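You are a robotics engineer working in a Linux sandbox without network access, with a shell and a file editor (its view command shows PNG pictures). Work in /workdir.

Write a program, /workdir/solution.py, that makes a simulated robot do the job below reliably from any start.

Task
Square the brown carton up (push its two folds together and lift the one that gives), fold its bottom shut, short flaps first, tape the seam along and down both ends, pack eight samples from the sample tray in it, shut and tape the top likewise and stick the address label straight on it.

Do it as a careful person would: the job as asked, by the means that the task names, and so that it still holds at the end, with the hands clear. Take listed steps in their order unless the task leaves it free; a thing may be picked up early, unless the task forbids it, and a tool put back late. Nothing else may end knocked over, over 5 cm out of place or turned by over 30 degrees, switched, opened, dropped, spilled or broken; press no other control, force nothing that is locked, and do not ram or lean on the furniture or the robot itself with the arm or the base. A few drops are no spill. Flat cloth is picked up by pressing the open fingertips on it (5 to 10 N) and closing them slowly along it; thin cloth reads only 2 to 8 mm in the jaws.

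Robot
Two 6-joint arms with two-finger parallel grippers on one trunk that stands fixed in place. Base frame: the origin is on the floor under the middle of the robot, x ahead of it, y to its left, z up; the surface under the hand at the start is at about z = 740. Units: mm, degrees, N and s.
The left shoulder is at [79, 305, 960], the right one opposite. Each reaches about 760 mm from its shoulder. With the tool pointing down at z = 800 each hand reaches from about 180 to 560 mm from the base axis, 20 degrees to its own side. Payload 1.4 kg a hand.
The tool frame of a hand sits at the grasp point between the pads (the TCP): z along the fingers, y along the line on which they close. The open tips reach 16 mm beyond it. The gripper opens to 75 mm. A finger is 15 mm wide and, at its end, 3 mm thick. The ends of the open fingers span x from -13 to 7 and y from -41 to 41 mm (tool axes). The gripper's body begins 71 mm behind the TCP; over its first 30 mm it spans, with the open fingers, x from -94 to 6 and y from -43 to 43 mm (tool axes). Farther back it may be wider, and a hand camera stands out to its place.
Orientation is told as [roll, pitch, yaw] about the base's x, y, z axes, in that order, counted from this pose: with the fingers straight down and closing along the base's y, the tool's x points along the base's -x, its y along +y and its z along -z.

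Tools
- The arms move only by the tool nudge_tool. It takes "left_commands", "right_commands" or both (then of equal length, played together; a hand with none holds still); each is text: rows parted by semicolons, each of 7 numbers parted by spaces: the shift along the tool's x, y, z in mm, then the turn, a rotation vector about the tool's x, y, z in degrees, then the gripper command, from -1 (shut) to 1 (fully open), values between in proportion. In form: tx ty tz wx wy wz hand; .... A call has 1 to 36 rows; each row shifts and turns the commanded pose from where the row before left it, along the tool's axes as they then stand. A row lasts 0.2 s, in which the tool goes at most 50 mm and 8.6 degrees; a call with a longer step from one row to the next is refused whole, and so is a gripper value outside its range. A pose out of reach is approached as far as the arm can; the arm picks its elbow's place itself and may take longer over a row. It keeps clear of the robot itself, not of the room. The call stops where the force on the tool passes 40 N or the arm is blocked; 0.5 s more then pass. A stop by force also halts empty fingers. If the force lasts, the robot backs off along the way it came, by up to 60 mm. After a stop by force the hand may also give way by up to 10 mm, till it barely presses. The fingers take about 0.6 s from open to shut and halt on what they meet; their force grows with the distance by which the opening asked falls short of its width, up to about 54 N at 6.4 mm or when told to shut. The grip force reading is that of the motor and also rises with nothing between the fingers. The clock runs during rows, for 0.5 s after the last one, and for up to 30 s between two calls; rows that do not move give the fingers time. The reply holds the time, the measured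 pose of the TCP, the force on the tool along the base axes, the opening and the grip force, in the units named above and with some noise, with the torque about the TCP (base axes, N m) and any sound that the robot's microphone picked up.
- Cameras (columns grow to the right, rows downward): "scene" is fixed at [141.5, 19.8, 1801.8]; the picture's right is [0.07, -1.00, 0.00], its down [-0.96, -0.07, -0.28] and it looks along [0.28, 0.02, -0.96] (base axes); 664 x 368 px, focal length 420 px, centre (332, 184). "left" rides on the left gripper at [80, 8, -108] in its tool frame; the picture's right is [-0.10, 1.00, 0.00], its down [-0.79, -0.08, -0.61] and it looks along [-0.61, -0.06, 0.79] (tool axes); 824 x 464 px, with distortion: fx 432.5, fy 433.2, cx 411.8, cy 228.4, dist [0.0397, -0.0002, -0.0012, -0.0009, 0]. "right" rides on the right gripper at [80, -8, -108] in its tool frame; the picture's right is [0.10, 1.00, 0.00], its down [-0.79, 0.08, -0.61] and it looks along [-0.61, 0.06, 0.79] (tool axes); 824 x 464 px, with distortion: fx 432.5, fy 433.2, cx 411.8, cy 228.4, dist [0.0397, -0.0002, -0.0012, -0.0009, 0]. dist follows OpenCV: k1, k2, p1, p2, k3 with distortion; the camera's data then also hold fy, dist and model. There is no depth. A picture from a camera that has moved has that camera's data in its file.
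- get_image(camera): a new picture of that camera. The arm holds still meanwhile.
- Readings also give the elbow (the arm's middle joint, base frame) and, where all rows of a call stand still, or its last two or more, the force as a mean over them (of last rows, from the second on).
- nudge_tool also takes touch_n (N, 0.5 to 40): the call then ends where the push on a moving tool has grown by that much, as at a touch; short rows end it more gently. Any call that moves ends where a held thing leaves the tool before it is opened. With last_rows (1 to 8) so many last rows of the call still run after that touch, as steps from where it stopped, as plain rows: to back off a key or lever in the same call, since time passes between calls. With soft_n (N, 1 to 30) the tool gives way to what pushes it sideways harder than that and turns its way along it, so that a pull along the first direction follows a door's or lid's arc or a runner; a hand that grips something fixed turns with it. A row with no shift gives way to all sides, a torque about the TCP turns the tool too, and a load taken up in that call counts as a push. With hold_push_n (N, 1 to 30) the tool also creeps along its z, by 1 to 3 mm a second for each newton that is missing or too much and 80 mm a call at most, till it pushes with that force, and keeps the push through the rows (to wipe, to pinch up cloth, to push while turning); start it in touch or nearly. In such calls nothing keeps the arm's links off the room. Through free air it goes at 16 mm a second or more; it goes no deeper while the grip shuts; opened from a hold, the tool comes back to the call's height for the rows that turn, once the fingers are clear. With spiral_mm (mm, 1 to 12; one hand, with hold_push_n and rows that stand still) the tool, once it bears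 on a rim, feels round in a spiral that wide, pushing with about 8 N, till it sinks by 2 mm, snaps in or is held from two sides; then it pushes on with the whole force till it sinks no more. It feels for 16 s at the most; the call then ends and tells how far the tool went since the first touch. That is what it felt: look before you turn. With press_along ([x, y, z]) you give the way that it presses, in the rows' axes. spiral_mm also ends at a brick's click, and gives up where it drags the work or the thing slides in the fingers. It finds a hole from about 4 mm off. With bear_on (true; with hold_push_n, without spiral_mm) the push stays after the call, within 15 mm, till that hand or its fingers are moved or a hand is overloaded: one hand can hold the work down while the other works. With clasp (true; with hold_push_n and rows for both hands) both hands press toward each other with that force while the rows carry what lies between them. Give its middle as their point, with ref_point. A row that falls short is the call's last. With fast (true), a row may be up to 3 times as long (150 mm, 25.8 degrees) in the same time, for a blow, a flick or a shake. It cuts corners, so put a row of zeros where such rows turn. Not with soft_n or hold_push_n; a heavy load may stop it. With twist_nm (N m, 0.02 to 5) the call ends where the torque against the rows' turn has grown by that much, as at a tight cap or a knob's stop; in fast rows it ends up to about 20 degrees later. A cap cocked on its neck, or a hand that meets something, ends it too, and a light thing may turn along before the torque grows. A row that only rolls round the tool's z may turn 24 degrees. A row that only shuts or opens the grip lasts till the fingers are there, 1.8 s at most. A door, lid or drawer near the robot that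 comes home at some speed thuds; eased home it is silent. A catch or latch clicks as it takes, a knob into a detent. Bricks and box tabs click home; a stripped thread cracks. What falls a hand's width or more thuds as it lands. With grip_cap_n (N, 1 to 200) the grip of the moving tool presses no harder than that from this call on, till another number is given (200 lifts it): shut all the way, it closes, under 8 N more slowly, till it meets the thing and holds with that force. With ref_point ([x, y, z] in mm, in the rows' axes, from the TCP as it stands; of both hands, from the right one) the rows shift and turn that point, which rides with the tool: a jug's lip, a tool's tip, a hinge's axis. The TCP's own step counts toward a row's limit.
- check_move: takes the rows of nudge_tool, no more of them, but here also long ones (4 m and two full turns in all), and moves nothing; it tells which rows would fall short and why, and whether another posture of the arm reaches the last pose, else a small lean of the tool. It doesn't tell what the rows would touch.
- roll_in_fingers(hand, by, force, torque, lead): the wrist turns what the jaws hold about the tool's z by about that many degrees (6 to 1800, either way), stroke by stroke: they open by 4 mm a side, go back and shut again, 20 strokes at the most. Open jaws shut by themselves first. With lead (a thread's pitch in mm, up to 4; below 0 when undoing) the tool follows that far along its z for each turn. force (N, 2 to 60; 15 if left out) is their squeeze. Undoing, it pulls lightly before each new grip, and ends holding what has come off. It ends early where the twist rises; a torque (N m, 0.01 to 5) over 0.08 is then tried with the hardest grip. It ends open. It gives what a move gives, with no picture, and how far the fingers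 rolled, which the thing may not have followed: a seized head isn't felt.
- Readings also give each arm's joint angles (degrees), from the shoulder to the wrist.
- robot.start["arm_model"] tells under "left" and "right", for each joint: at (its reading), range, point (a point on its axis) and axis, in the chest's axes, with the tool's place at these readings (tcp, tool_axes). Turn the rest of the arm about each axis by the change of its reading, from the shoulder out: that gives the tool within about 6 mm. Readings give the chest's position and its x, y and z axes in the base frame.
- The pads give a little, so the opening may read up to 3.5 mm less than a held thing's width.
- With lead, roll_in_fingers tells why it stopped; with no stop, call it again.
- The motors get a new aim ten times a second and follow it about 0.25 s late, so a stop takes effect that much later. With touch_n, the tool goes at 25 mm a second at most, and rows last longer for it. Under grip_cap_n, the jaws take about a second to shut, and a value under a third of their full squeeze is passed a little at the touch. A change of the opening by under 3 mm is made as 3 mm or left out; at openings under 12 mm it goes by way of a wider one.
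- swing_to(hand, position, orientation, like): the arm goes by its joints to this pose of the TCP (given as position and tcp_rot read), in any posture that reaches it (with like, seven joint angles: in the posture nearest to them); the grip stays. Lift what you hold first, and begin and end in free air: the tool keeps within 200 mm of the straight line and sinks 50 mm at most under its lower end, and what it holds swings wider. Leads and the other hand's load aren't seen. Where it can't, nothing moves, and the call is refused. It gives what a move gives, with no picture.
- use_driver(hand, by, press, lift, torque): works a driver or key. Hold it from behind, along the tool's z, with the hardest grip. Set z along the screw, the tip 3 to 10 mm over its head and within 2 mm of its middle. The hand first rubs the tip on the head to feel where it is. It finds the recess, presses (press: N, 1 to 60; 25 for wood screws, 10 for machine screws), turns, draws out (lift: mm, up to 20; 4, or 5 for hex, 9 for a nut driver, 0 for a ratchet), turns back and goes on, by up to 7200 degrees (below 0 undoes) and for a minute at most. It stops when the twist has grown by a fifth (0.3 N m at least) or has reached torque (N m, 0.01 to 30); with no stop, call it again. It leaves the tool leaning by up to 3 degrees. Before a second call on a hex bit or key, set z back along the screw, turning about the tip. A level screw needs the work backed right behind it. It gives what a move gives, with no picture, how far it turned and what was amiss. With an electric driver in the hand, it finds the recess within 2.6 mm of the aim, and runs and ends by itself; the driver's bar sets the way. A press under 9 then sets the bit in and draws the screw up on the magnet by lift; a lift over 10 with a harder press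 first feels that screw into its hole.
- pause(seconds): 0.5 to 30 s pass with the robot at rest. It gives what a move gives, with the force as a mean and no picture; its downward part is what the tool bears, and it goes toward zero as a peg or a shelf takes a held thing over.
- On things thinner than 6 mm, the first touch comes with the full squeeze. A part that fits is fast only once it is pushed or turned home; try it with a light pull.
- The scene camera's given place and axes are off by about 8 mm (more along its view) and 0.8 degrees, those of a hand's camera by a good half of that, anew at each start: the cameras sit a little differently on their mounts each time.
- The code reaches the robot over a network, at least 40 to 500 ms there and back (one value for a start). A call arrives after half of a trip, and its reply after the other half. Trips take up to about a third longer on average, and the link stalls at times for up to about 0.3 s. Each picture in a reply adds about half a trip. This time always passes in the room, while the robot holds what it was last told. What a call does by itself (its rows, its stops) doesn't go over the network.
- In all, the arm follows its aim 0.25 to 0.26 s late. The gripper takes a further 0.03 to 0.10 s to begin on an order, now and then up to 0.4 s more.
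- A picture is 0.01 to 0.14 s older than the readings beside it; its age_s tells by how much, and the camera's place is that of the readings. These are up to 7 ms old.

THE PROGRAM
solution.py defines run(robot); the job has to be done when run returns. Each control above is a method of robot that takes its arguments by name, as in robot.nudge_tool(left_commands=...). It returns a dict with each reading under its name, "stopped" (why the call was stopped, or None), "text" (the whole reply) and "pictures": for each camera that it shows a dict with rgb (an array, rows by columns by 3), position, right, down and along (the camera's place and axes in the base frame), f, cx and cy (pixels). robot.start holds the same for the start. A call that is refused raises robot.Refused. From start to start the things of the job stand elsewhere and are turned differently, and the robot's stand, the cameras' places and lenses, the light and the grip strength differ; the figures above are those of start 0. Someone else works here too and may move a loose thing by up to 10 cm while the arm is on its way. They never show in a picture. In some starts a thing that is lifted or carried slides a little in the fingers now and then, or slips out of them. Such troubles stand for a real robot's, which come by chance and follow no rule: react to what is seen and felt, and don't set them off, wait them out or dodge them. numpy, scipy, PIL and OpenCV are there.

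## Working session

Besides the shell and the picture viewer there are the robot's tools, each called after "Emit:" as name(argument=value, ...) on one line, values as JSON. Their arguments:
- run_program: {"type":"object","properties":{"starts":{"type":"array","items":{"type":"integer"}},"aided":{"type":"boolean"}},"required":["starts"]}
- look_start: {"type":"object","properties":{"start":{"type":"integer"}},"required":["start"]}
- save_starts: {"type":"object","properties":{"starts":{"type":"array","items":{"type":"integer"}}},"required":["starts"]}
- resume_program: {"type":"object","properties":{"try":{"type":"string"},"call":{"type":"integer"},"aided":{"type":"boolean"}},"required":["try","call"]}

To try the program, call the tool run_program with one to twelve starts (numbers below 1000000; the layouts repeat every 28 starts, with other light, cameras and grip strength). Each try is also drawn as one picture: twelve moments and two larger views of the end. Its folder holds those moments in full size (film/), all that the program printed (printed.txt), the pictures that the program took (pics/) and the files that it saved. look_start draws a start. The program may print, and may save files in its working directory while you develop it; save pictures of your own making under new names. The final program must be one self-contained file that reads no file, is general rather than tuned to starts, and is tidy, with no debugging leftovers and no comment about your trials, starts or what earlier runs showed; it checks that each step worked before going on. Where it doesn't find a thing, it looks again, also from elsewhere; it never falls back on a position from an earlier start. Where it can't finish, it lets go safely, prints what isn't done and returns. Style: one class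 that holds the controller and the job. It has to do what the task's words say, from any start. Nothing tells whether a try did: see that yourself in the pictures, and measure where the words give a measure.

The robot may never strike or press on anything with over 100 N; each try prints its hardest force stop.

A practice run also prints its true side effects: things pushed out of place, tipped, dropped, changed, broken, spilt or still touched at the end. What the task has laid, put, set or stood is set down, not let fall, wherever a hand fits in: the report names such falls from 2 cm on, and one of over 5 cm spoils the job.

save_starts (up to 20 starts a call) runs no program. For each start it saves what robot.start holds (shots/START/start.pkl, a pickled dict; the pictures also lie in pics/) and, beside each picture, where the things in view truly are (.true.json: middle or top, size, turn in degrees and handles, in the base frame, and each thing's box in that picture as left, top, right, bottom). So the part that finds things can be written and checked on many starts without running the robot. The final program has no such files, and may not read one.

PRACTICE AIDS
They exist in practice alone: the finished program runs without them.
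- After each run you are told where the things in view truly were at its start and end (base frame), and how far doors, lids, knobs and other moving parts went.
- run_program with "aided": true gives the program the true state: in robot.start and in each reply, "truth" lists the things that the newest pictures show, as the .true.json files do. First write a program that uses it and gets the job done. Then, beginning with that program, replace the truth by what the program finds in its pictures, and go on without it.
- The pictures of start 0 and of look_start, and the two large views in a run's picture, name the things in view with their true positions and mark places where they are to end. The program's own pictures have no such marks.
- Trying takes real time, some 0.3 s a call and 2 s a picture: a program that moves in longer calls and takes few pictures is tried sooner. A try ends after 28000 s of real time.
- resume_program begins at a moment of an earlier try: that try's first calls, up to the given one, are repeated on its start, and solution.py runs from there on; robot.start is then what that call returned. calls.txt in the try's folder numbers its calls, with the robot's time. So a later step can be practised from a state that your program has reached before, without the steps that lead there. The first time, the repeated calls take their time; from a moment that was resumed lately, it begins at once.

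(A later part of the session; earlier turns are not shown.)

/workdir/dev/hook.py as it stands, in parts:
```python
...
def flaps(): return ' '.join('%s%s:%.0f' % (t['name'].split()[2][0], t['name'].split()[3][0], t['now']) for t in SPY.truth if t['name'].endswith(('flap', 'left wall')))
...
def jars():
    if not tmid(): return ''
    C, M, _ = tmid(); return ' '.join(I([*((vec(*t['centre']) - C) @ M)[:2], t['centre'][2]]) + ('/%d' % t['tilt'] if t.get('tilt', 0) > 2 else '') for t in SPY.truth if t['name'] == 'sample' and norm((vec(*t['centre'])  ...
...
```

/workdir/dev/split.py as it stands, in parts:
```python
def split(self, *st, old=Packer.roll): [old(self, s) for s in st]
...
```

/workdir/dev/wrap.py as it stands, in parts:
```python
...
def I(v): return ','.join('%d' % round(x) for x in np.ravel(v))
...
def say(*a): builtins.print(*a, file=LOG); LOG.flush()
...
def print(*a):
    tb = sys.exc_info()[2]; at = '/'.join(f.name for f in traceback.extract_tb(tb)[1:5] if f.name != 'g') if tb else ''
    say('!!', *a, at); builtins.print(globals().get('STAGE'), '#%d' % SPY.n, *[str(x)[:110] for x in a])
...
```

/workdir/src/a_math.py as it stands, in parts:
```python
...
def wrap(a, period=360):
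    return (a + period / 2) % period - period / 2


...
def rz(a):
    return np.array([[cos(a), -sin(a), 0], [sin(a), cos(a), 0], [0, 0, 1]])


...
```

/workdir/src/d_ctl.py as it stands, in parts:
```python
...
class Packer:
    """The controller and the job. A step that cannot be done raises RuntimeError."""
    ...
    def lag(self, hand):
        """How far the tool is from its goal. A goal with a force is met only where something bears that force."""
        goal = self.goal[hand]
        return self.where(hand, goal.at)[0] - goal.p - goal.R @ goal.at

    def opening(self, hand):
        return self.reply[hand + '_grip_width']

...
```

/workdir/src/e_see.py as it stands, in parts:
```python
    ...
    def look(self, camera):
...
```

View /workdir/tmp/b.png

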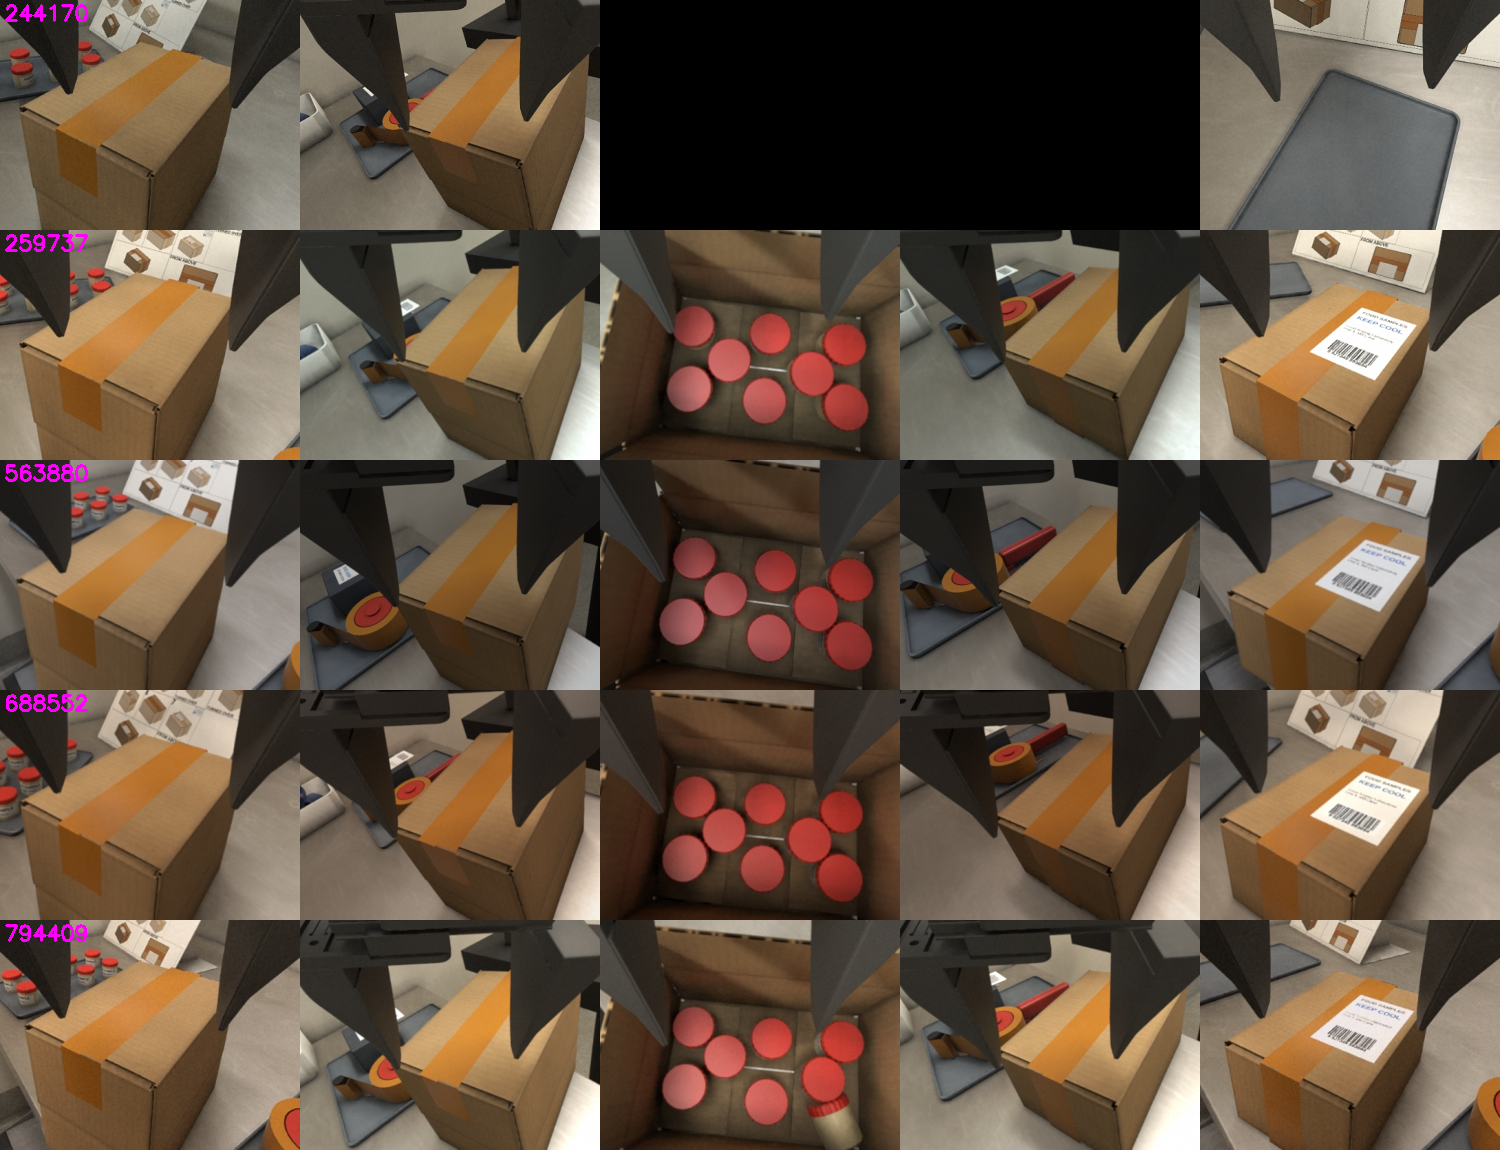

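View /workdir/tmp/a.png

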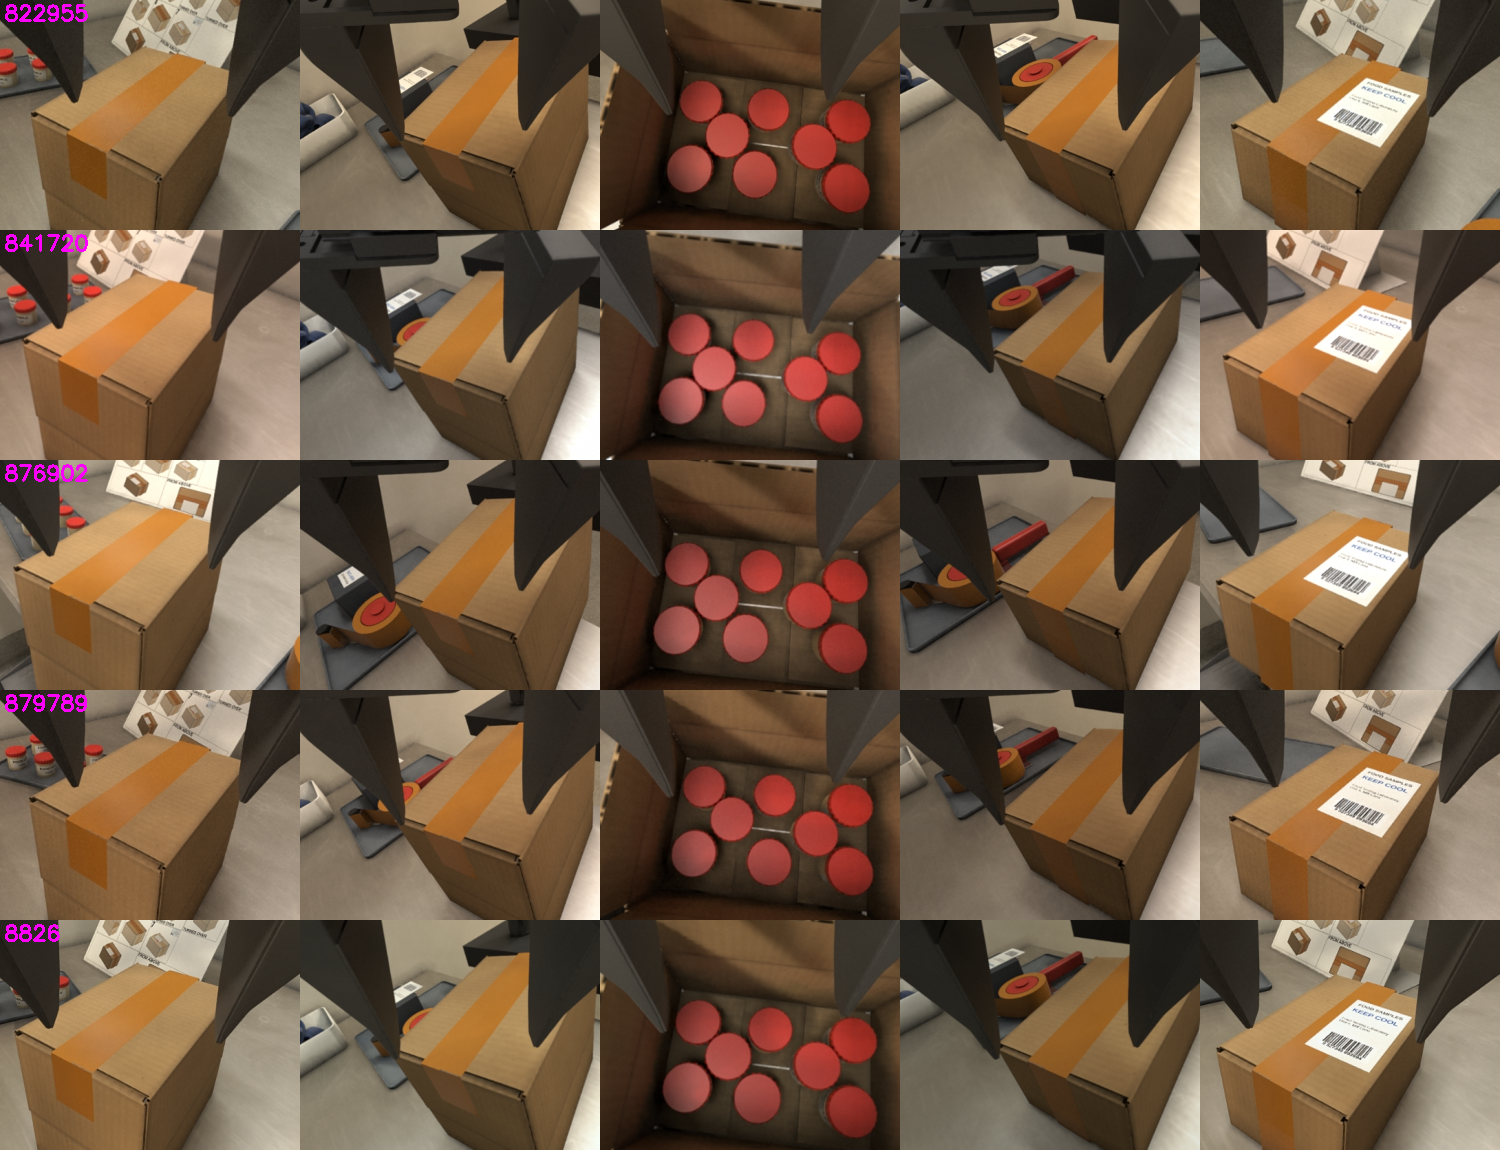

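```bash
cd /workdir; for s in 244170 794409 563880; do echo == $s; ls runs/092_start$s; cat runs/092_start$s/printed.txt; wc -l runs/092_start$s/calls.txt; done; grep -n -i -E "stop|slip|heard|left the" runs/092_start244170/calls.txt | cut -c1-220 | head -40; sed -n 1,5p runs/092_start244170/calls.txt | cut -c1-300
```

```text
== 244170
calls.txt
film
film.png
pics
printed.txt
solution.py
Mishap: stopped in row 13 (left hand): the held thing left the tool; the commanded pose is now the measured one
Mishap: the fingers missed the sample
Mishap: stopped in row 6 (left hand): the held thing left the tool; the commanded pose is now the measured one
Mishap: I find no sample
Mishap: I find no sample
Mishap: I find no sample
Mishap: I find no sample
Stopped, as a step failed time and again. Not done: packing the samples, folding its top, taping its top, sticking the label on
522 runs/092_start244170/calls.txt
== 794409
calls.txt
film
film.png
pics
printed.txt
solution.py
Mishap: fewer than eight samples stand in the carton
Mishap: fewer than eight samples stand in the carton
The carton is packed, taped and labelled, but fewer than eight samples stand in the carton
546 runs/092_start794409/calls.txt
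== 563880
calls.txt
film
film.png
pics
printed.txt
solution.py
Mishap: the fingers missed the sample
Mishap: stopped in row 21 (left hand): the force on the tool passed its limit at 45 N (the readings are from after the stop); the commanded pose is now the measured one
The carton is packed, taped and labelled
588 runs/092_start563880/calls.txt
1 1.4 s swing_to
2 2.8 s swing_to
3 6.8 s nudge_tool
4 6.9 s get_image
5 7.0 s get_image
```

```bash
cd /workdir && python3 - <<'E'
import re
for s in ('244170','794409','563880'):
    L=[l.split() for l in open(f'runs/092_start{s}/calls.txt')]
    print(s,''.join({'swing_to':'S','nudge_tool':'n','get_image':'i','pause':'p'}[l[3]] + (f'[{l[0]}]' if int(l[0])%25==0 else '') for l in L[180:]))
E
ls runs/092_start244170/pics | grep png | sed -n 95,175p | tr '\n' ' '; ls runs/092_start244170/film
```

```text
244170 nnnnniiininnnnnnnnnn[200]iiinnnnnnnnnniiinnnnnnnii[225]ininnnnnnnnniiininnnnnnnn[250]niiininnnnnnnnniiinnnnnnn[275]iiinnnnnnniiininnnnnnnnni[300]iininnnnnnSnSniiiniiiniin[325]iiniiniininnnnnnnnniiinii[350]ininnnnSnSniiiniiiniiniin[375]iiniininnnnnSnSniiiniiini[400]iniiniiniininnnnnnnnniiin[425]iiininnnnnnnnniiinnSnSnii[450]iniiiniiniiniiniinnSnSnii[475]iniiiniiniiniiniinnSnSnii[500]iniiiniiniiniiniinnSnS
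794409 nnnnnniiininnnnnnnnn[200]niiinnnnnnnnnniiinnnnnnni[225]iininnnnnnnnniiininnnnnnn[250]nniiininnnnnnnnniiinnnnnn[275]niiinnnnnnniiininnnnnnnnn[300]iiininnnnnnnnniiininnnnnn[325]nnniiininnnnnnnnniiininnn[350]nnnnnniiinininnSnSniiinii[375]iniiniiniiniinininnSnSnii[400]iniiiniiniiniiniinininnnn[425]nnniiinnpnniiinnnnnnnnnnn[450]pnnnnniiinnnnpnnnniiinnnn[475]nnniiinninnnninnnnnnnnnnn[500]nnnnnnnnnnnnnnniiininnnnn[525]nnnnnnnnnnnnniiinnSnS
563880 nnnnniiininnnnnnnnnn[200]iiinnnnnnnnnniiinnnnnnnii[225]ininnnnnnnnniiininnnnnnnn[250]niiininnnnSnSniiiniiiniin[275]iiniiniininnnnnnnnniiinii[300]innnnnnniiinnnnnnniiininn[325]nnnnnnniiininnnnnnnnniiin[350]innnnnnnSnSnnnnnnniiiniii[375]niiniiniiniininnnnnnnnnii[400]iniiininnnnnnnnniiinnnnnn[425]nnnnniiiniiniiniiniininnn[450]nnnnnniiinininnnnnnniiinn[475]pnniiinnnnnnnnnnnpnnnnnii[500]innnnpnnnniiinnnnnnniiinn[525]innnninnnnnnnnnnnnnnnnnnn[550]nnnnnnniiininnnnnnnnnnnnn[575]nnnnniiinnSnS
308_right.png 309_scene.png 317_left.png 318_right.png 319_scene.png 321_left.png 331_left.png 332_right.png 333_scene.png 335_left.png 346_left.png 347_right.png 348_scene.png 350_left.png 351_right.png 352_scene.png 354_left.png 355_right.png 357_left.png 358_right.png 360_left.png 361_right.png 363_left.png 364_right.png 366_left.png 377_left.png 378_right.png 379_scene.png 381_left.png 382_right.png 383_scene.png 385_left.png 394_left.png 395_right.png 396_scene.png 398_left.png 399_right.png 400_scene.png 402_left.png 403_right.png 405_left.png 406_right.png 408_left.png 409_right.png 411_left.png 412_right.png 414_left.png 424_left.png 425_right.png 426_scene.png 428_left.png 429_right.png 430_scene.png 432_left.png 433_right.png 435_left.png 436_right.png 438_left.png 439_right.png 441_left.png 442_right.png 444_left.png 454_left.png 455_right.png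 456_scene.png 458_left.png 459_right.png 460_scene.png 462_left.png 472_left.png 473_right.png 474_scene.png 481_left.png 482_right.png 483_scene.png 485_left.png 486_right.png 487_scene.png 489_left.png 490_right.png 492_left.png 00_0s.png
01_52s.png
02_132s.png
03_221s.png
04_377s.png
05_511s.png
06_731s.png
07_835s.png
08_864s.png
09_952s.png
10_1023s.png
11_1077s.png
```

View /workdir/runs/092_start244170/film.png

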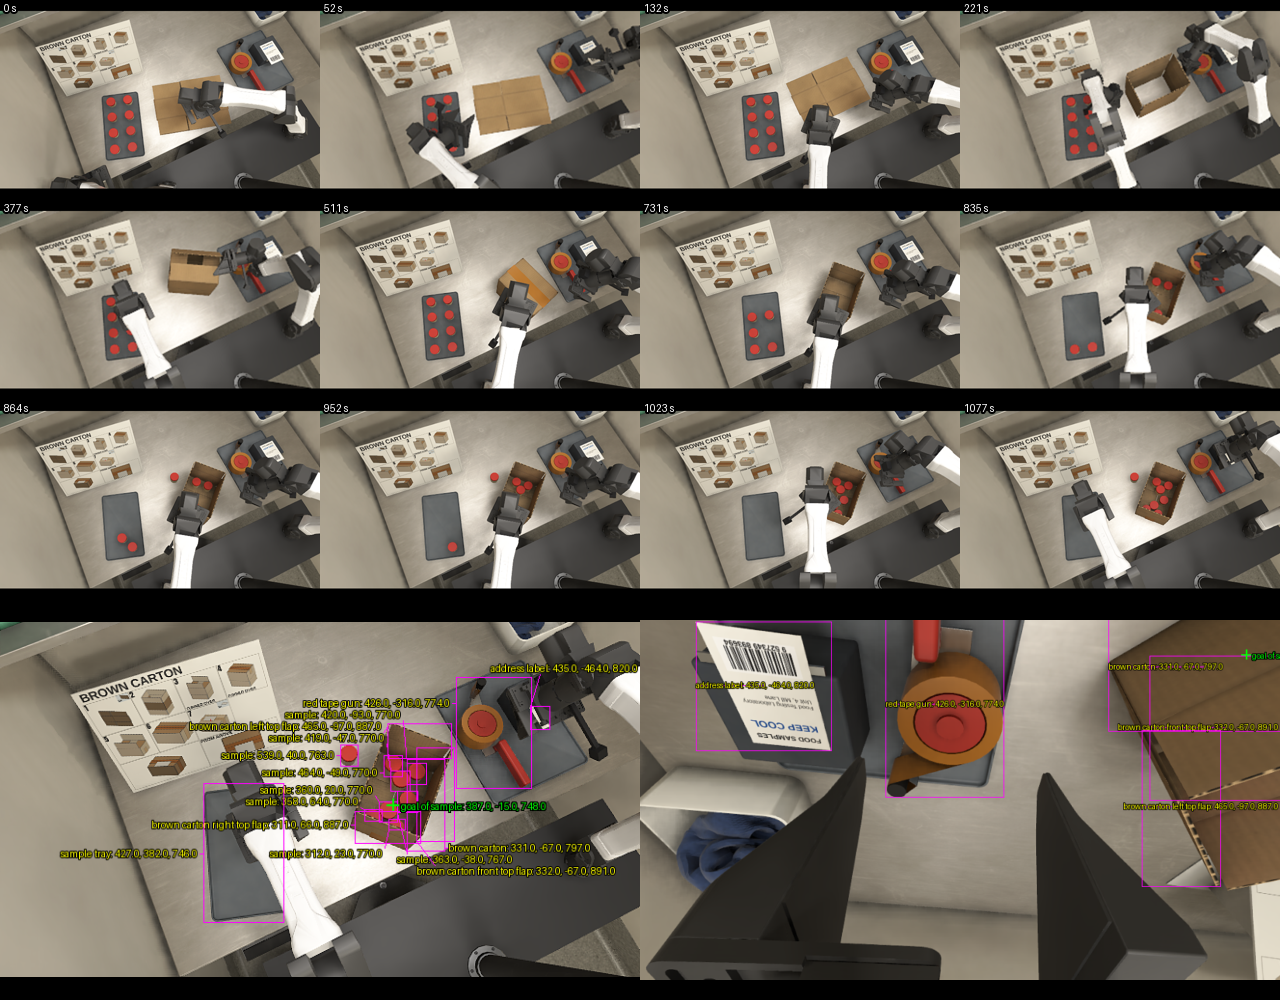

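```bash
cd /workdir && ls runs/092_start563880/pics | grep png | sort -n | sed -n 88,150p | tr '\n' ' '; echo; ls runs/092_start794409/pics | grep png | sort -n | sed -n 70,125p | tr '\n' ' '; echo; sed -n 345,372p runs/092_start563880/calls.txt | tr '\n' ';'; cat dev/mont.py; cat dev/hook.py; cat dev/mk.py
```

```text
285_right.png 286_scene.png 288_left.png 297_left.png 298_right.png 299_scene.png 301_left.png 302_right.png 303_scene.png 305_left.png 306_right.png 308_left.png 309_right.png 311_left.png 312_right.png 314_left.png 315_right.png 317_left.png 328_left.png 329_right.png 330_scene.png 332_left.png 333_right.png 334_scene.png 342_left.png 343_right.png 344_scene.png 352_left.png 353_right.png 354_scene.png 356_left.png 366_left.png 367_right.png 368_scene.png 370_left.png 380_left.png 381_right.png 382_scene.png 384_left.png 403_left.png 404_right.png 405_scene.png 407_left.png 408_right.png 409_scene.png 411_left.png 412_right.png 414_left.png 415_right.png 417_left.png 418_right.png 420_left.png 421_right.png 423_left.png 433_left.png 434_right.png 435_scene.png 437_left.png 438_right.png 439_scene.png 441_left.png 451_left.png 452_right.png 
221_right.png 222_scene.png 224_left.png 236_left.png 237_right.png 238_scene.png 249_left.png 250_right.png 251_scene.png 259_left.png 260_right.png 261_scene.png 263_left.png 274_left.png 275_right.png 276_scene.png 278_left.png 288_left.png 289_right.png 290_scene.png 292_left.png 302_left.png 303_right.png 304_scene.png 312_left.png 313_right.png 314_scene.png 322_left.png 323_right.png 324_scene.png 326_left.png 336_left.png 337_right.png 338_scene.png 340_left.png 350_left.png 351_right.png 352_scene.png 354_left.png 364_left.png 365_right.png 366_scene.png 368_left.png 378_left.png 379_right.png 380_scene.png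 382_left.png 392_left.png 393_right.png 394_scene.png 396_left.png 398_left.png 405_left.png 406_right.png 407_scene.png 409_left.png 
345 879.8 s nudge_tool;346 882.7 s nudge_tool;347 882.9 s get_image;348 883.1 s get_image;349 883.4 s get_image;350 887.6 s nudge_tool;351 887.8 s get_image;352 889.7 s nudge_tool;353 892.4 s nudge_tool;354 894.5 s nudge_tool;355 899.0 s nudge_tool;356 904.9 s nudge_tool;357 906.4 s nudge_tool;358 910.7 s nudge_tool;359 911.6 s swing_to;360 914.3 s nudge_tool;361 915.1 s swing_to;362 917.8 s nudge_tool;363 919.3 s nudge_tool;364 921.0 s nudge_tool;365 921.8 s nudge_tool;366 923.5 s nudge_tool;367 925.0 s nudge_tool;368 930.9 s nudge_tool;369 931.0 s get_image;370 931.3 s get_image;371 931.5 s get_image;372 934.3 s nudge_tool;import sys,cv2,numpy as np,glob
# mont.py out cols width files...
out,cols,w=sys.argv[1],int(sys.argv[2]),int(sys.argv[3])
ims=[]
for f in sys.argv[4:]:
    im=cv2.imread(f); h=int(w*464/824)
    im=cv2.resize(im,(w,h),interpolation=cv2.INTER_AREA if w<im.shape[1] else cv2.INTER_CUBIC)
    cv2.putText(im,f.split('/')[-1][:-4],(3,14),0,0.5,(255,0,255),1); ims.append(im)
while len(ims)%cols: ims.append(ims[0]*0)
cv2.imwrite(out,np.vstack([np.hstack(ims[i:i+cols]) for i in range(0,len(ims),cols)]))
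def after(job, name, fn):
    old = getattr(Packer, name)
    def g(self, *a, **k):
        r = old(self, *a, **k)
        try: fn(self, r, *a)
        except Exception as e: say('hook', name, repr(e))
        return r
    g.__name__ = name; setattr(Packer, name, g)
def flaps(): return ' '.join('%s%s:%.0f' % (t['name'].split()[2][0], t['name'].split()[3][0], t['now']) for t in SPY.truth if t['name'].endswith(('flap', 'left wall')))
globals()['flaps'] = flaps
oldfit = fit
def fit2(*a, oldfit=oldfit, **k):
    r = oldfit(*a, **k); who = sys._getframe(1).f_code.co_name
    if who in ('take', 'press_label', 'gun_pitch'): say('#%d %s fit' % (SPY.n, who), I(a[3]), F1(r[0] - a[3]), '%.2f' % r[1]); return r
    if a[1] != 'card': return r
    SPY.fits = getattr(SPY, '__dict__').get('fits', []) + [r[1]]; return r
globals()['fit'] = fit2
def fc(j, r, *a):
    c = j.carton; t = SPY.T('brown carton')
    say('#%d carton' % SPY.n, I(c.middle), 'hd %.1f cor %.1f' % (c.heading, c.corner), I(c.upper), 'ok %.2f/%d' % (max(SPY.fits), len(SPY.fits)), '| T', t and (I(t['centre']), t['yaw']), flaps()); SPY.fits = []
after(job, 'find_carton', fc)
def sv(j, r): say('gun', F1(j.thing('gun')), 'label', F1(j.thing('label')), 'corr', I(j.corridor(450))); SPY.fits = []
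after(job, 'survey', sv)
def troll(truth):
    T = lambda n: ([t for t in truth if t['name'].endswith(n)] + [None])[0]
    g, c = T('red tape gun'), T('brown carton')
    if not (g and c): return '-'
    hd = wrap(c['yaw'], 180); M = rz(hd); top = 927.5 if c['centre'][2] > 840 else 853.5
    C = vec(*c['centre'][:2], top + 3.5) - 76.75 * rz(c['yaw']) @ Y * (1 if c['centre'][2] < 840 else -1)
    a, b = (vec(*g['centre']) - C) @ M, (vec(*g['handles'][0]) - C) @ M; om = bearing((a[0] - b[0], b[2] - a[2])) + 10.4
    r = a + 140 * vec(cos(om), 0, -sin(om)) - 50 * vec(sin(om), 0, cos(om)); r[1] += (a[1] - b[1]) * 140 / 93
    return 'T om %.0f roller %s' % (om, I(r))
globals()['troll'] = troll
def rl(j, r, *a):
    c = SPY.T('brown carton'); M = rz(j.carton.heading)
    say('#%d roll' % SPY.n, I(a[-1]), 'rips', j.heard.count('rip'), 'lag', I(j.lag('right') @ M), 'F', I(np.array(j.reply['right_force']) @ M), 'snap' * j.heard.count('snap'), troll(SPY.truth), 'c', c and I([*c['centre'][:2], c['yaw']]), min([round(t['now']) for t in SPY.truth if t['name'].endswith('flap') and t['centre'][2] > 835] or [0]))
after(job, 'roll', rl)
def tmid():
    c = SPY.T('brown carton')
    return c and (vec(*c['centre']) - 76.75 * rz(c['yaw']) @ Y * (1 if c['centre'][2] < 840 else -1), rz(wrap(c['yaw'], 180)), c['yaw'])
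globals()['tmid'] = tmid
def jars():
    if not tmid(): return ''
    C, M, _ = tmid(); return ' '.join(I([*((vec(*t['centre']) - C) @ M)[:2], t['centre'][2]]) + ('/%d' % t['tilt'] if t.get('tilt', 0) > 2 else '') for t in SPY.truth if t['name'] == 'sample' and norm((vec(*t['centre']) - C)[:2]) < 125)
globals()['jars'] = jars
after(job, 'find_carton', lambda j, r, *a: jars() and say('   jars', jars()))
def lb(j, r, *a):
    t = SPY.T('address label')
    if t and tmid() and t['centre'][2] > 830: C, M, yaw = tmid(); say('   label', I((vec(*t['centre']) - C) @ M), 'yaw', wrap(t['yaw'] - yaw + 90, 180), t.get('tilt'), t.get('foot_top_z'))
after(job, 'find_carton', lb); after(job, 'press', lb)
def td(*a, old=tape_depth):
    r = old(*a); SPY.td = vars(SPY).get('td', []) + ['%.0f' % (1000 * r)]
    if len(SPY.td) == 14: say('   tape', *SPY.td[:8], '|', *SPY.td[8:11], '|', *SPY.td[11:]); SPY.td = []
    return r
globals()['tape_depth'] = td
def sp(views, name, tries=4, least=0.4, old=spot):
    r = old(views, name, tries, least)
    if tries == 12: say('   count', ['%.2f' % fit(views, 'red', cap_shape, p, vec(10, 10, 5), 8)[1] for p in r])
    return r
globals()['spot'] = sp
def la(j, r): say('#%d around' % SPY.n, {k: [I(p) for p in v] for k, v in j.things.items() if v}, j.fallen and (I(j.fallen.middle), I(bearing(j.fallen.attitude[:, 2])), I(j.fallen.attitude[2, 2])), '| T', {(I(t['centre']), t['yaw'], t['tilt']) for c in SPY.data[-12:] for t in c['r'].get('truth', []) if t['name'] == 'sample' and t['centre'][1] > 140})
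after(job, 'look_around', la)
def jw(self, *a, old=Packer.jaws, **k):
    lab = sys._getframe(1).f_code.co_name == 'take_label'
    if lab: [self.look(c) for c in ('scene', 'right')]
    r = old(self, *a, **k)
    if lab: [self.look(c) for c in ('scene', 'right')]
    return r
Packer.jaws = jw
def gp(j, r):
    g = SPY.T('red tape gun'); p, R = j.where('right', NONE); v = (vec(*g['centre']) - vec(*g['handles'][0])) @ R @ GUN_GRIP.T; say('   pitch used %.1f true %.1f' % (r, -bearing((v[0], v[2]))))
after(job, 'gun_pitch', gp)
# mk.py final | mk.py FIRST LAST [run-folder-glob]   (resume: state after stage FIRST-1 of that run)
import sys, glob, pickle, base64, zlib, os
os.chdir('/workdir'); src = ''.join(open(f).read() for f in sorted(glob.glob('src/*.py')))
if sys.argv[1] != 'final':
    a, b = int(sys.argv[1]), int(sys.argv[2]); st = None
    if a:
        d = glob.glob('runs/' + sys.argv[3])[0]; raw = pickle.load(open(d + '/states.pkl', 'rb'))[a - 1]; st = base64.b64encode(zlib.compress(raw)); print('resume', d, 'call', pickle.loads(raw)[0])
    src += open('dev/wrap.py').read() + 'FIRST, LAST, STATE = %d, %d, %r\nHOOK = %r\n' % (a, b, st, open('dev/hook.py').read())
open('solution.py', 'w').write(src); compile(src, 'solution.py', 'exec')
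```

```bash
cd /workdir && P=runs/092_start563880/pics; python3 dev/mont.py tmp/a.png 3 560 $P/352_left.png $P/366_left.png $P/380_left.png $P/381_right.png $P/384_left.png $P/403_left.png $P/404_right.png $P/407_left.png $P/408_right.png $P/433_left.png $P/434_right.png $P/437_left.png; P=runs/092_start794409/pics; python3 dev/mont.py tmp/b.png 3 560 $P/259_left.png $P/274_left.png $P/288_left.png $P/302_left.png $P/322_left.png $P/336_left.png $P/350_left.png $P/364_left.png $P/396_left.png
```

```text
(no output)
```

View /workdir/tmp/a.png

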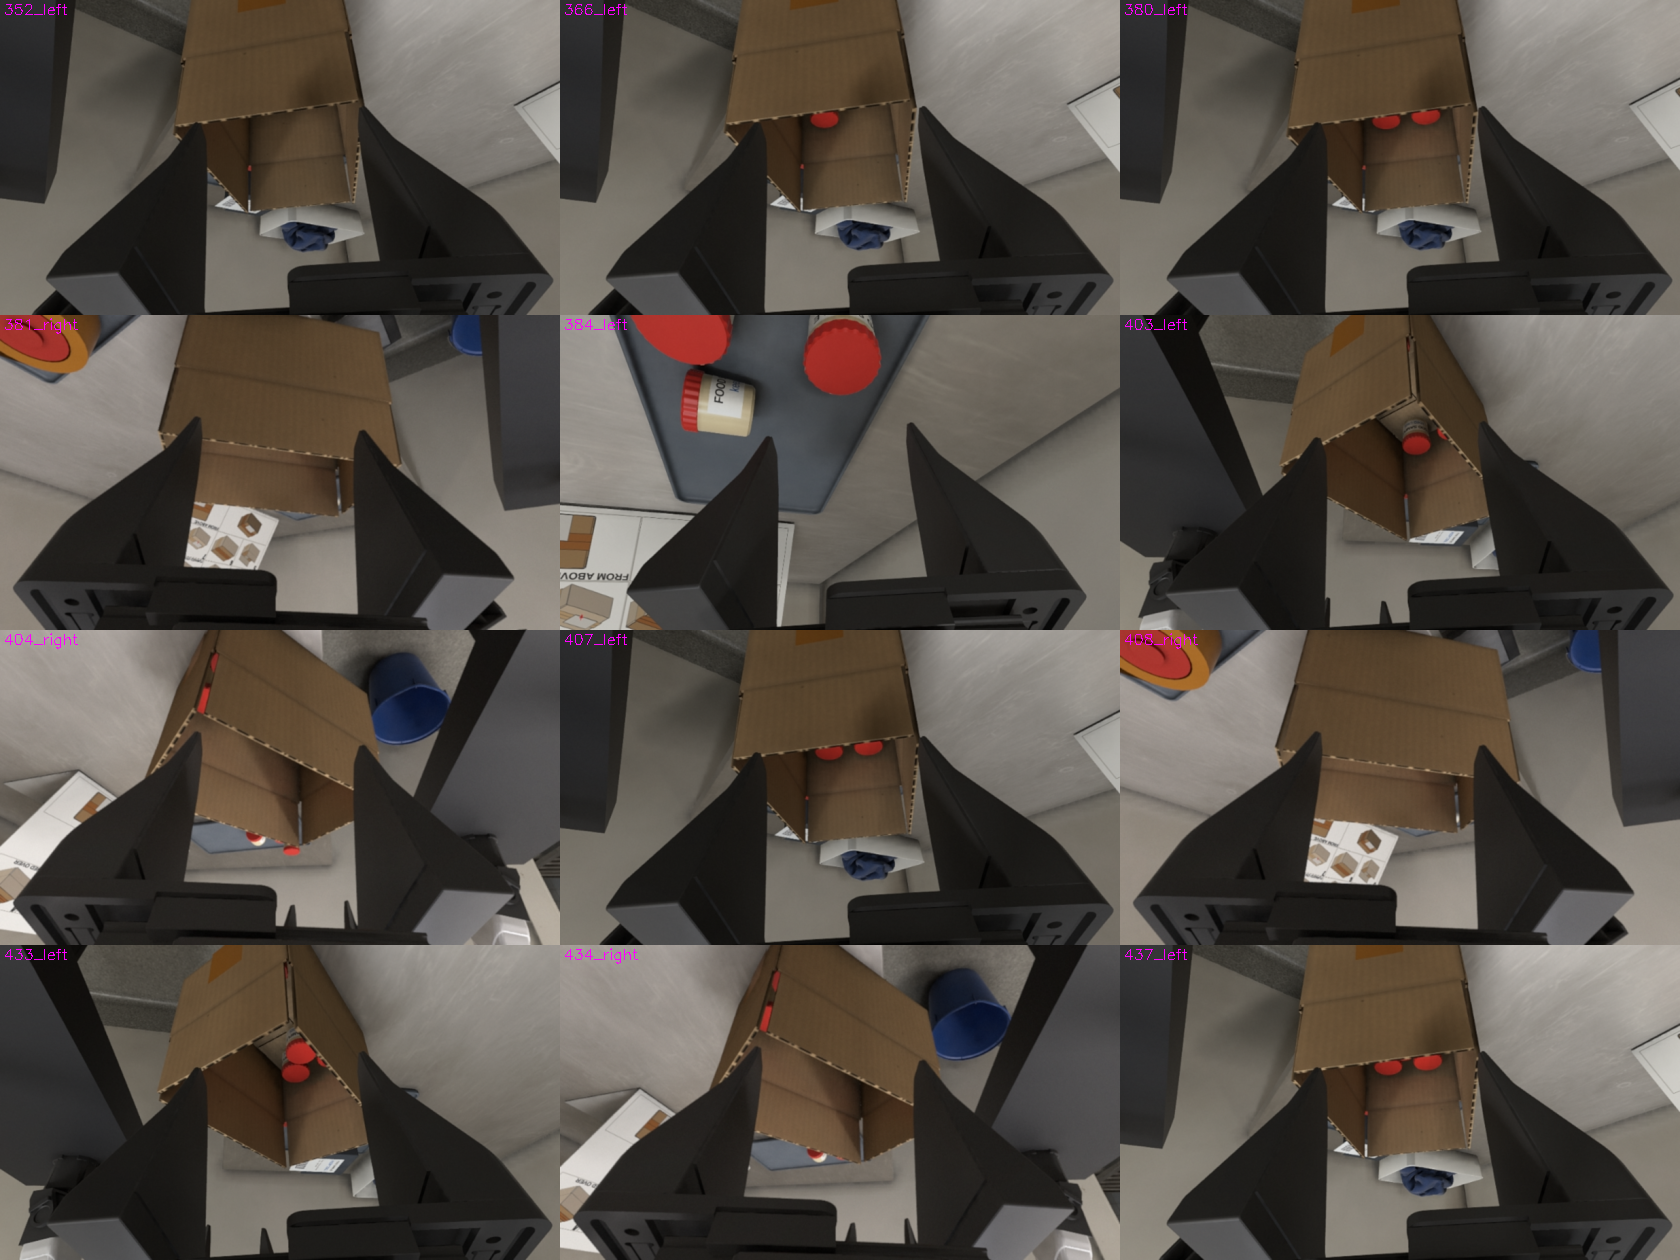

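View /workdir/tmp/b.png

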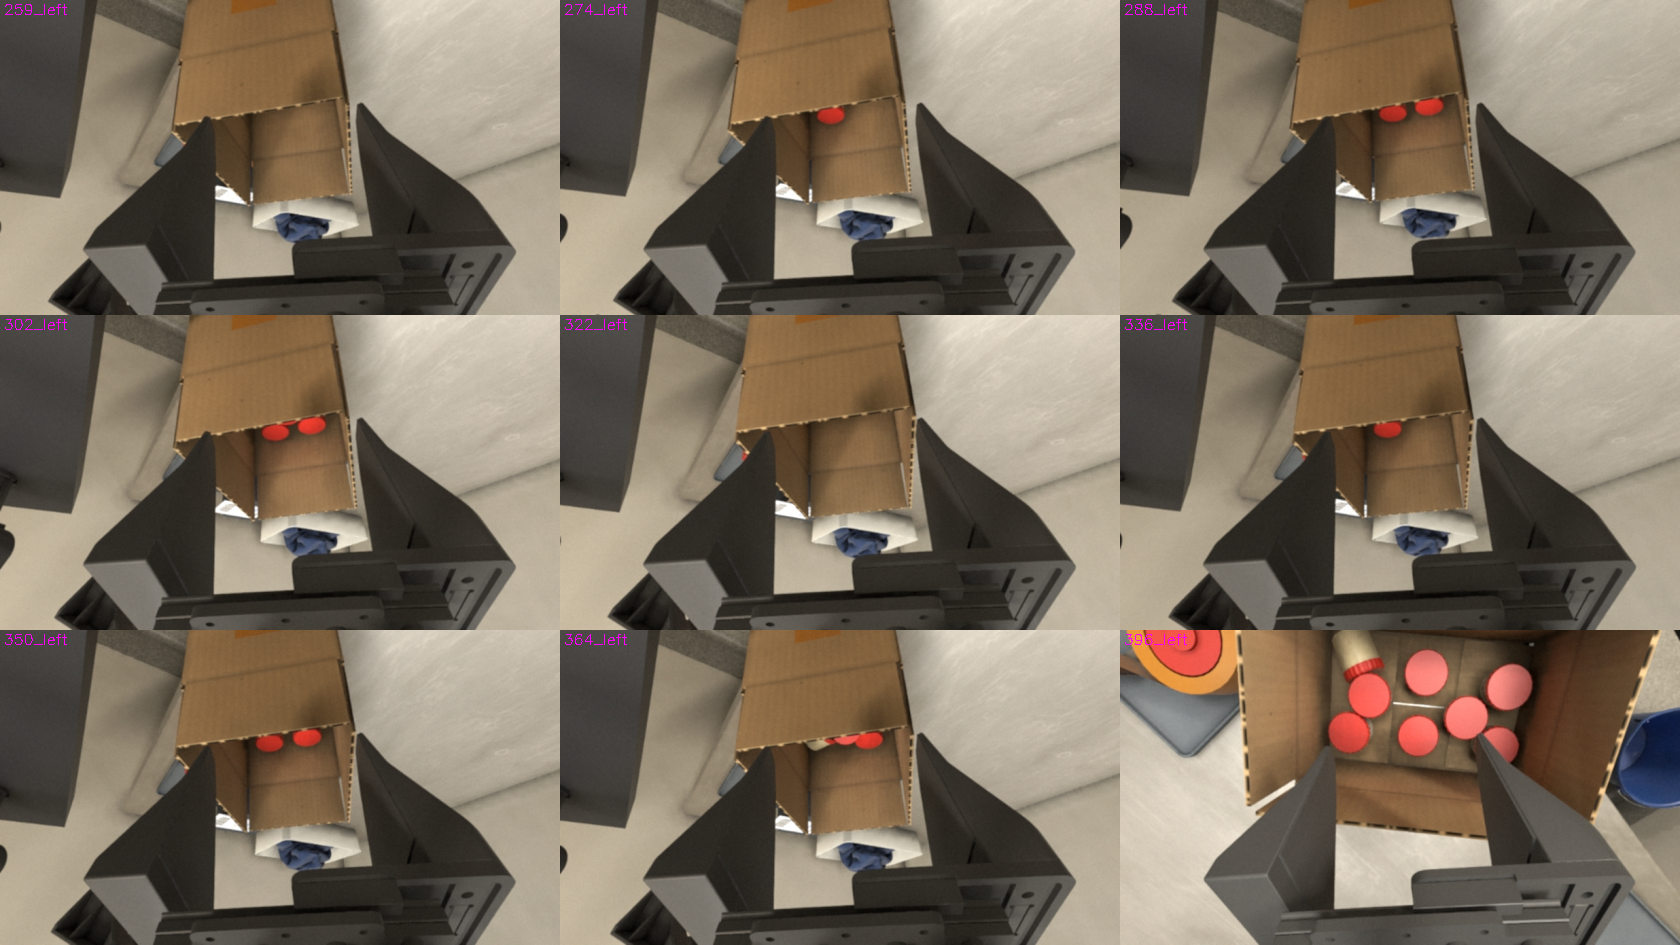

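```bash
cd /workdir && cat dev/wrap.py; cat dev/off.py; for d in runs/091_start* runs/089_start*; do echo $d; grep "jars" $d/log.txt | uniq | cut -c1-150 | sed -n '2,3p;$p'; done | head -80
```

```text
# ---------------- development harness (not in the final file)
import pickle, base64, zlib, traceback, time, sys
np.set_printoptions(precision=1, suppress=True, linewidth=190)
def I(v): return ','.join('%d' % round(x) for x in np.ravel(v))
def F1(v): return ','.join('%.1f' % x for x in np.ravel(v))
LOG = open('log.txt', 'w')
def say(*a): builtins.print(*a, file=LOG); LOG.flush()
class Spy:
    def __init__(s, robot, n): s.r, s.n, s.start, s.Refused, s.truth, s.data = robot, n, robot.start, robot.Refused, robot.start.get('truth', []), []
    def __getattr__(s, k):
        def f(**kw):
            r = getattr(s.r, k)(**kw); s.n += 1; s.truth = r.get('truth', s.truth)
            fr = [x for x in traceback.extract_stack()[:-1] if x.name not in ('play', 'move', 'travel', '<module>', 'wait', 'look', '<listcomp>', 'g', '<lambda>', 'jaws', 'both')][-1]
            j = s.job; d = dict(n=s.n, call=k, at='%s:%d' % (fr.name, fr.lineno), r={a: b for a, b in r.items() if a != 'pictures'}, cam=kw.get('camera'), hands=[h for h in HANDS if h + '_commands' in kw or kw.get('hand') == h], sent=dict(j.sent), goal={h: vars(g) for h, g in j.goal.items()})
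            if k != 'get_image':
                j.reply = r; d['where'] = {h: j.where(h, j.goal[h].at) for h in HANDS}
            s.data.append(d)
            return r
        return f
    def T(s, name): return ([t for t in s.truth if t['name'].endswith(name)] + [None])[0]
import builtins
def print(*a):
    tb = sys.exc_info()[2]; at = '/'.join(f.name for f in traceback.extract_tb(tb)[1:5] if f.name != 'g') if tb else ''
    say('!!', *a, at); builtins.print(globals().get('STAGE'), '#%d' % SPY.n, *[str(x)[:110] for x in a])
def run(robot):
    state = pickle.loads(zlib.decompress(base64.b64decode(STATE))) if STATE else None
    spy = Spy(robot, state[0] if state else 0)
    if state:
        job = Packer.__new__(Packer); vars(job).update(state[1]); job.robot = spy
    else: job = Packer(spy)
    spy.job = job; states = {}; globals()['SPY'] = spy
    exec(HOOK, globals(), dict(job=job))
    try:
        for k, (name, step) in list(enumerate(job.steps()))[FIRST:LAST + 1]:
            say('== %d %s #%d t%.0f' % (k, getattr(step, 'func', step).__name__, spy.n, job.reply['time'])); globals()['STAGE'] = k; job.attempt(step)
            keep = {a: b for a, b in vars(job).items() if a not in ('robot', 'views', 'scene')}; keep['reply'] = {a: b for a, b in job.reply.items() if a not in ('pictures', 'truth')}
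            states[k] = pickle.dumps((spy.n, keep)); pickle.dump(states, open('states.pkl', 'wb'))
        say('== done #%d t%.0f' % (spy.n, job.reply['time'])); print('done')
    except Exception as e:
        msg = 'FAIL #%d %r %s' % (spy.n, e, [(f.name, f.lineno) for f in traceback.extract_tb(e.__traceback__)][1:6]); print(msg)
        for cam in ('scene',) + HANDS: spy.get_image(camera=cam)
    pickle.dump(spy.data, open('data.pkl', 'wb'))
# offline helpers: load sources, replay pictures of a run
import glob, json, pickle, time, os, sys
os.chdir('/workdir'); exec(''.join(open(f).read() for f in sorted(glob.glob('src/*.py'))))
np.set_printoptions(precision=1, suppress=True, linewidth=190)
def I(v): return ','.join('%d' % round(x) for x in np.ravel(v))
def F1(v): return ','.join('%.1f' % x for x in np.ravel(v))
def folder(g): return sorted(glob.glob('runs/' + g))[-1]
def data(d): return pickle.load(open(d + '/data.pkl', 'rb'))
def shot(fn):
    j = json.load(open(fn[:-4] + '.json')); j['rgb'] = cv2.imread(fn)[..., ::-1]; j['position'] = np.array(j['position']); return j
class Replay:
    def __init__(s, d): s.d = d; s.start = pickle.load(open('shots/%d/start.pkl' % (int(d.split('start')[1]) % 28), 'rb'))
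    def get_image(s, camera): return {'pictures': {camera: shot(s.fn)}}
def pics(d): return [f for f in sorted(glob.glob(d + '/pics/*.png')) if '/000_' not in f]
def views(job, files):
    out = []
    for fn in files:
        job.robot.fn = fn; v = job.look(fn.split('_')[-1][:-4]); v.fn = fn; out.append(v)
    return out
def sheet(ims, cols=3, w=500):
    ims = [cv2.resize(np.ascontiguousarray(i), (w, w * 464 // 824), interpolation=cv2.INTER_AREA) for i in ims]
    while len(ims) % cols: ims.append(ims[0] * 0)
    cv2.imwrite('tmp/a.png', np.vstack([np.hstack(ims[i:i + cols]) for i in range(0, len(ims), cols)])[..., ::-1])
LAY = pickle.load(open('dev/layouts.pkl', 'rb'))
def draw(v, bodies, colour, reach=4):
    im = np.ascontiguousarray(v.rgb).copy(); r = outline(v, bodies, colour, reach)
    if r:
        for b in bodies: cv2.polylines(im, [cv2.convexHull(np.int32(project(v, b) * 8))], True, (0, 80, 255), 1, cv2.LINE_AA, 3)
        for p in r.found: cv2.circle(im, np.int32(p * 8), 16, (0, 255, 0), -1, cv2.LINE_AA, 3)
    return im
def state(d, k): return pickle.loads(pickle.load(open(d + '/states.pkl', 'rb'))[k])[1]
def gauge(st, start):
    "true -> gauge, 2D rigid, from the survey"
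    l = LAY[start % 28]; J = np.array([x['centre'] if isinstance(x, dict) else x for x in l['samples']], float)[:, :2]; L = vec(*l['address label']['centre'][:2])
    A = np.array([J[norm(J - s).argmin()] for s in st['samples']] + [L] * 4); B = np.array(list(st['samples']) + [st['label'][:2]] * 4)
    H = (A - A.mean(0)).T @ (B - B.mean(0)); R = rz(bearing((H[0, 0] + H[1, 1], H[0, 1] - H[1, 0])))
    return lambda p: R @ (vec(*p) - [*A.mean(0), 0]) + [*B.mean(0), 0]
def job_at(d, k):
    j = Packer.__new__(Packer); vars(j).update(state(d, k)); j.robot = Replay(d); return j
def views_at(j, d, test):
    D = data(d); G = [c for c in D if c['call'] == 'get_image']; out = []
    for c, f in zip(G, pics(d)[-len(G):]):
        if test(c):
            m = [x for x in D if x['n'] < c['n'] and 'where' in x][-1]; j.reply, j.sent = m['r'], m['sent']; out += views(j, [f])
    return out
def ncall(d, k): return pickle.loads(pickle.load(open(d + '/states.pkl', 'rb'))[k])[0]
runs/091_start56
   jars 75,-32,770 78,30,770
   jars 76,-34,770 78,30,770 42,0,770
   jars 44,-1,770 3,-32,766
runs/091_start59
   jars 79,-33,770 78,32,770
   jars 79,-33,770 78,32,770 40,0,770
   jars 82,-32,770 42,-2,770
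runs/091_start63
   jars 77,-32,770 81,33,770
   jars 77,-32,770 81,33,770 45,-3,770
   jars -77,-32,770
runs/091_start64
   jars 74,-31,770 76,30,770
   jars 74,-31,770 76,30,770 40,-1,770
   jars -1,-33,767
runs/091_start66
   jars 75,-33,770 75,32,770
   jars 75,-33,770 75,32,770 38,2,770
   jars 41,-1,770 8,-34,766
runs/091_start69
   jars 75,-30,770 78,32,770
   jars 77,-31,770 78,32,770 43,-3,770
   jars -74,-30,770
runs/091_start75
   jars 76,-30,770 76,32,770
   jars 76,-30,770 76,32,770 40,0,770
   jars 41,-3,770 0,-33,766
runs/091_start78
   jars 73,-31,770 76,31,770
   jars 77,-31,770 76,31,770 41,-2,770
   jars 45,-2,770 15,34,767 11,-32,767
runs/091_start79
   jars 76,-31,770 73,32,770
   jars 76,-31,770 75,34,770 42,-1,770
   jars -75,-31,770
runs/091_start83
   jars 79,-31,770 72,31,770
   jars 79,-31,770 73,31,770 40,-1,770
   jars 42,-1,770 2,-32,767
runs/089_start67
   jars 78,-32,770 76,31,770
   jars 78,-32,770 76,31,770 42,0,770
   jars 43,2,770 4,-34,767
runs/089_start68
   jars 76,-31,770 76,31,770
   jars 75,-31,770 78,32,770 43,1,770
   jars -76,-33,770
runs/089_start70
   jars 78,-29,770 78,30,770
   jars 78,-30,770 77,29,770 43,0,770
   jars 46,-1,770 -45,-3,770 -1,35,767 -2,-30,767
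runs/089_start74
   jars 78,-31,770 77,30,770
   jars 78,-31,770 77,30,770 43,-4,770
   jars 46,-4,770 2,34,767
runs/089_start76
   jars 76,-32,770 76,32,770
   jars 77,-32,770 77,32,770 38,3,770
   jars -78,-35,770
runs/089_start77
   jars 75,-30,770 74,33,770
   jars 77,-31,770 76,34,770 43,0,770
   jars 77,-33,770 43,-4,770 1,-31,766
runs/089_start80
   jars 85,-31,770 75,29,770
   jars 85,-31,770 77,29,770 44,-1,770
   jars 45,-2,770 4,-34,766
runs/089_start82
   jars 75,-31,770 76,31,770
   jars 77,-31,770 76,31,770 44,-1,770
   jars 46,-3,770 -43,2,770 -1,33,767
```

```bash
cd /workdir && cp dev/hook.py dev/hook_label.py && cp dev/hook0.py dev/hook.py && diff dev/hook0.py dev/hook_label.py; cat >> dev/hook.py <<'E'
def mv(self, *a, old=Packer.move, **k):
    names = [sys._getframe(i).f_code.co_name for i in (1, 2)]
    r = old(self, *a, **k)
    if names[0] == 'pack' or names == ['travel', 'pack'] or names == ['jaws', 'pack']:
        self.look('scene'); t0 = SPY.truth; self.look('left'); seen = {tuple(t['centre']) for t in SPY.truth}
        SPY.truth = SPY.truth + [t for t in t0 if tuple(t['centre']) not in seen]
        M = rz(wrap(self.carton.heading, 180))
        say('  #%d' % SPY.n, names[0], 'lag', I(self.lag('left') @ M), 'w %.1f' % self.opening('left'), jars(), flaps())
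    return r
Packer.move = mv
E
python3 dev/mk.py 0 20
```

```text
62a63,72
> def jw(self, *a, old=Packer.jaws, **k):
>     lab = sys._getframe(1).f_code.co_name == 'take_label'
>     if lab: [self.look(c) for c in ('scene', 'right')]
>     r = old(self, *a, **k)
>     if lab: [self.look(c) for c in ('scene', 'right')]
>     return r
> Packer.jaws = jw
> def gp(j, r):
>     g = SPY.T('red tape gun'); p, R = j.where('right', NONE); v = (vec(*g['centre']) - vec(*g['handles'][0])) @ R @ GUN_GRIP.T; say('   pitch used %.1f true %.1f' % (r, -bearing((v[0], v[2]))))
> after(job, 'gun_pitch', gp)
```

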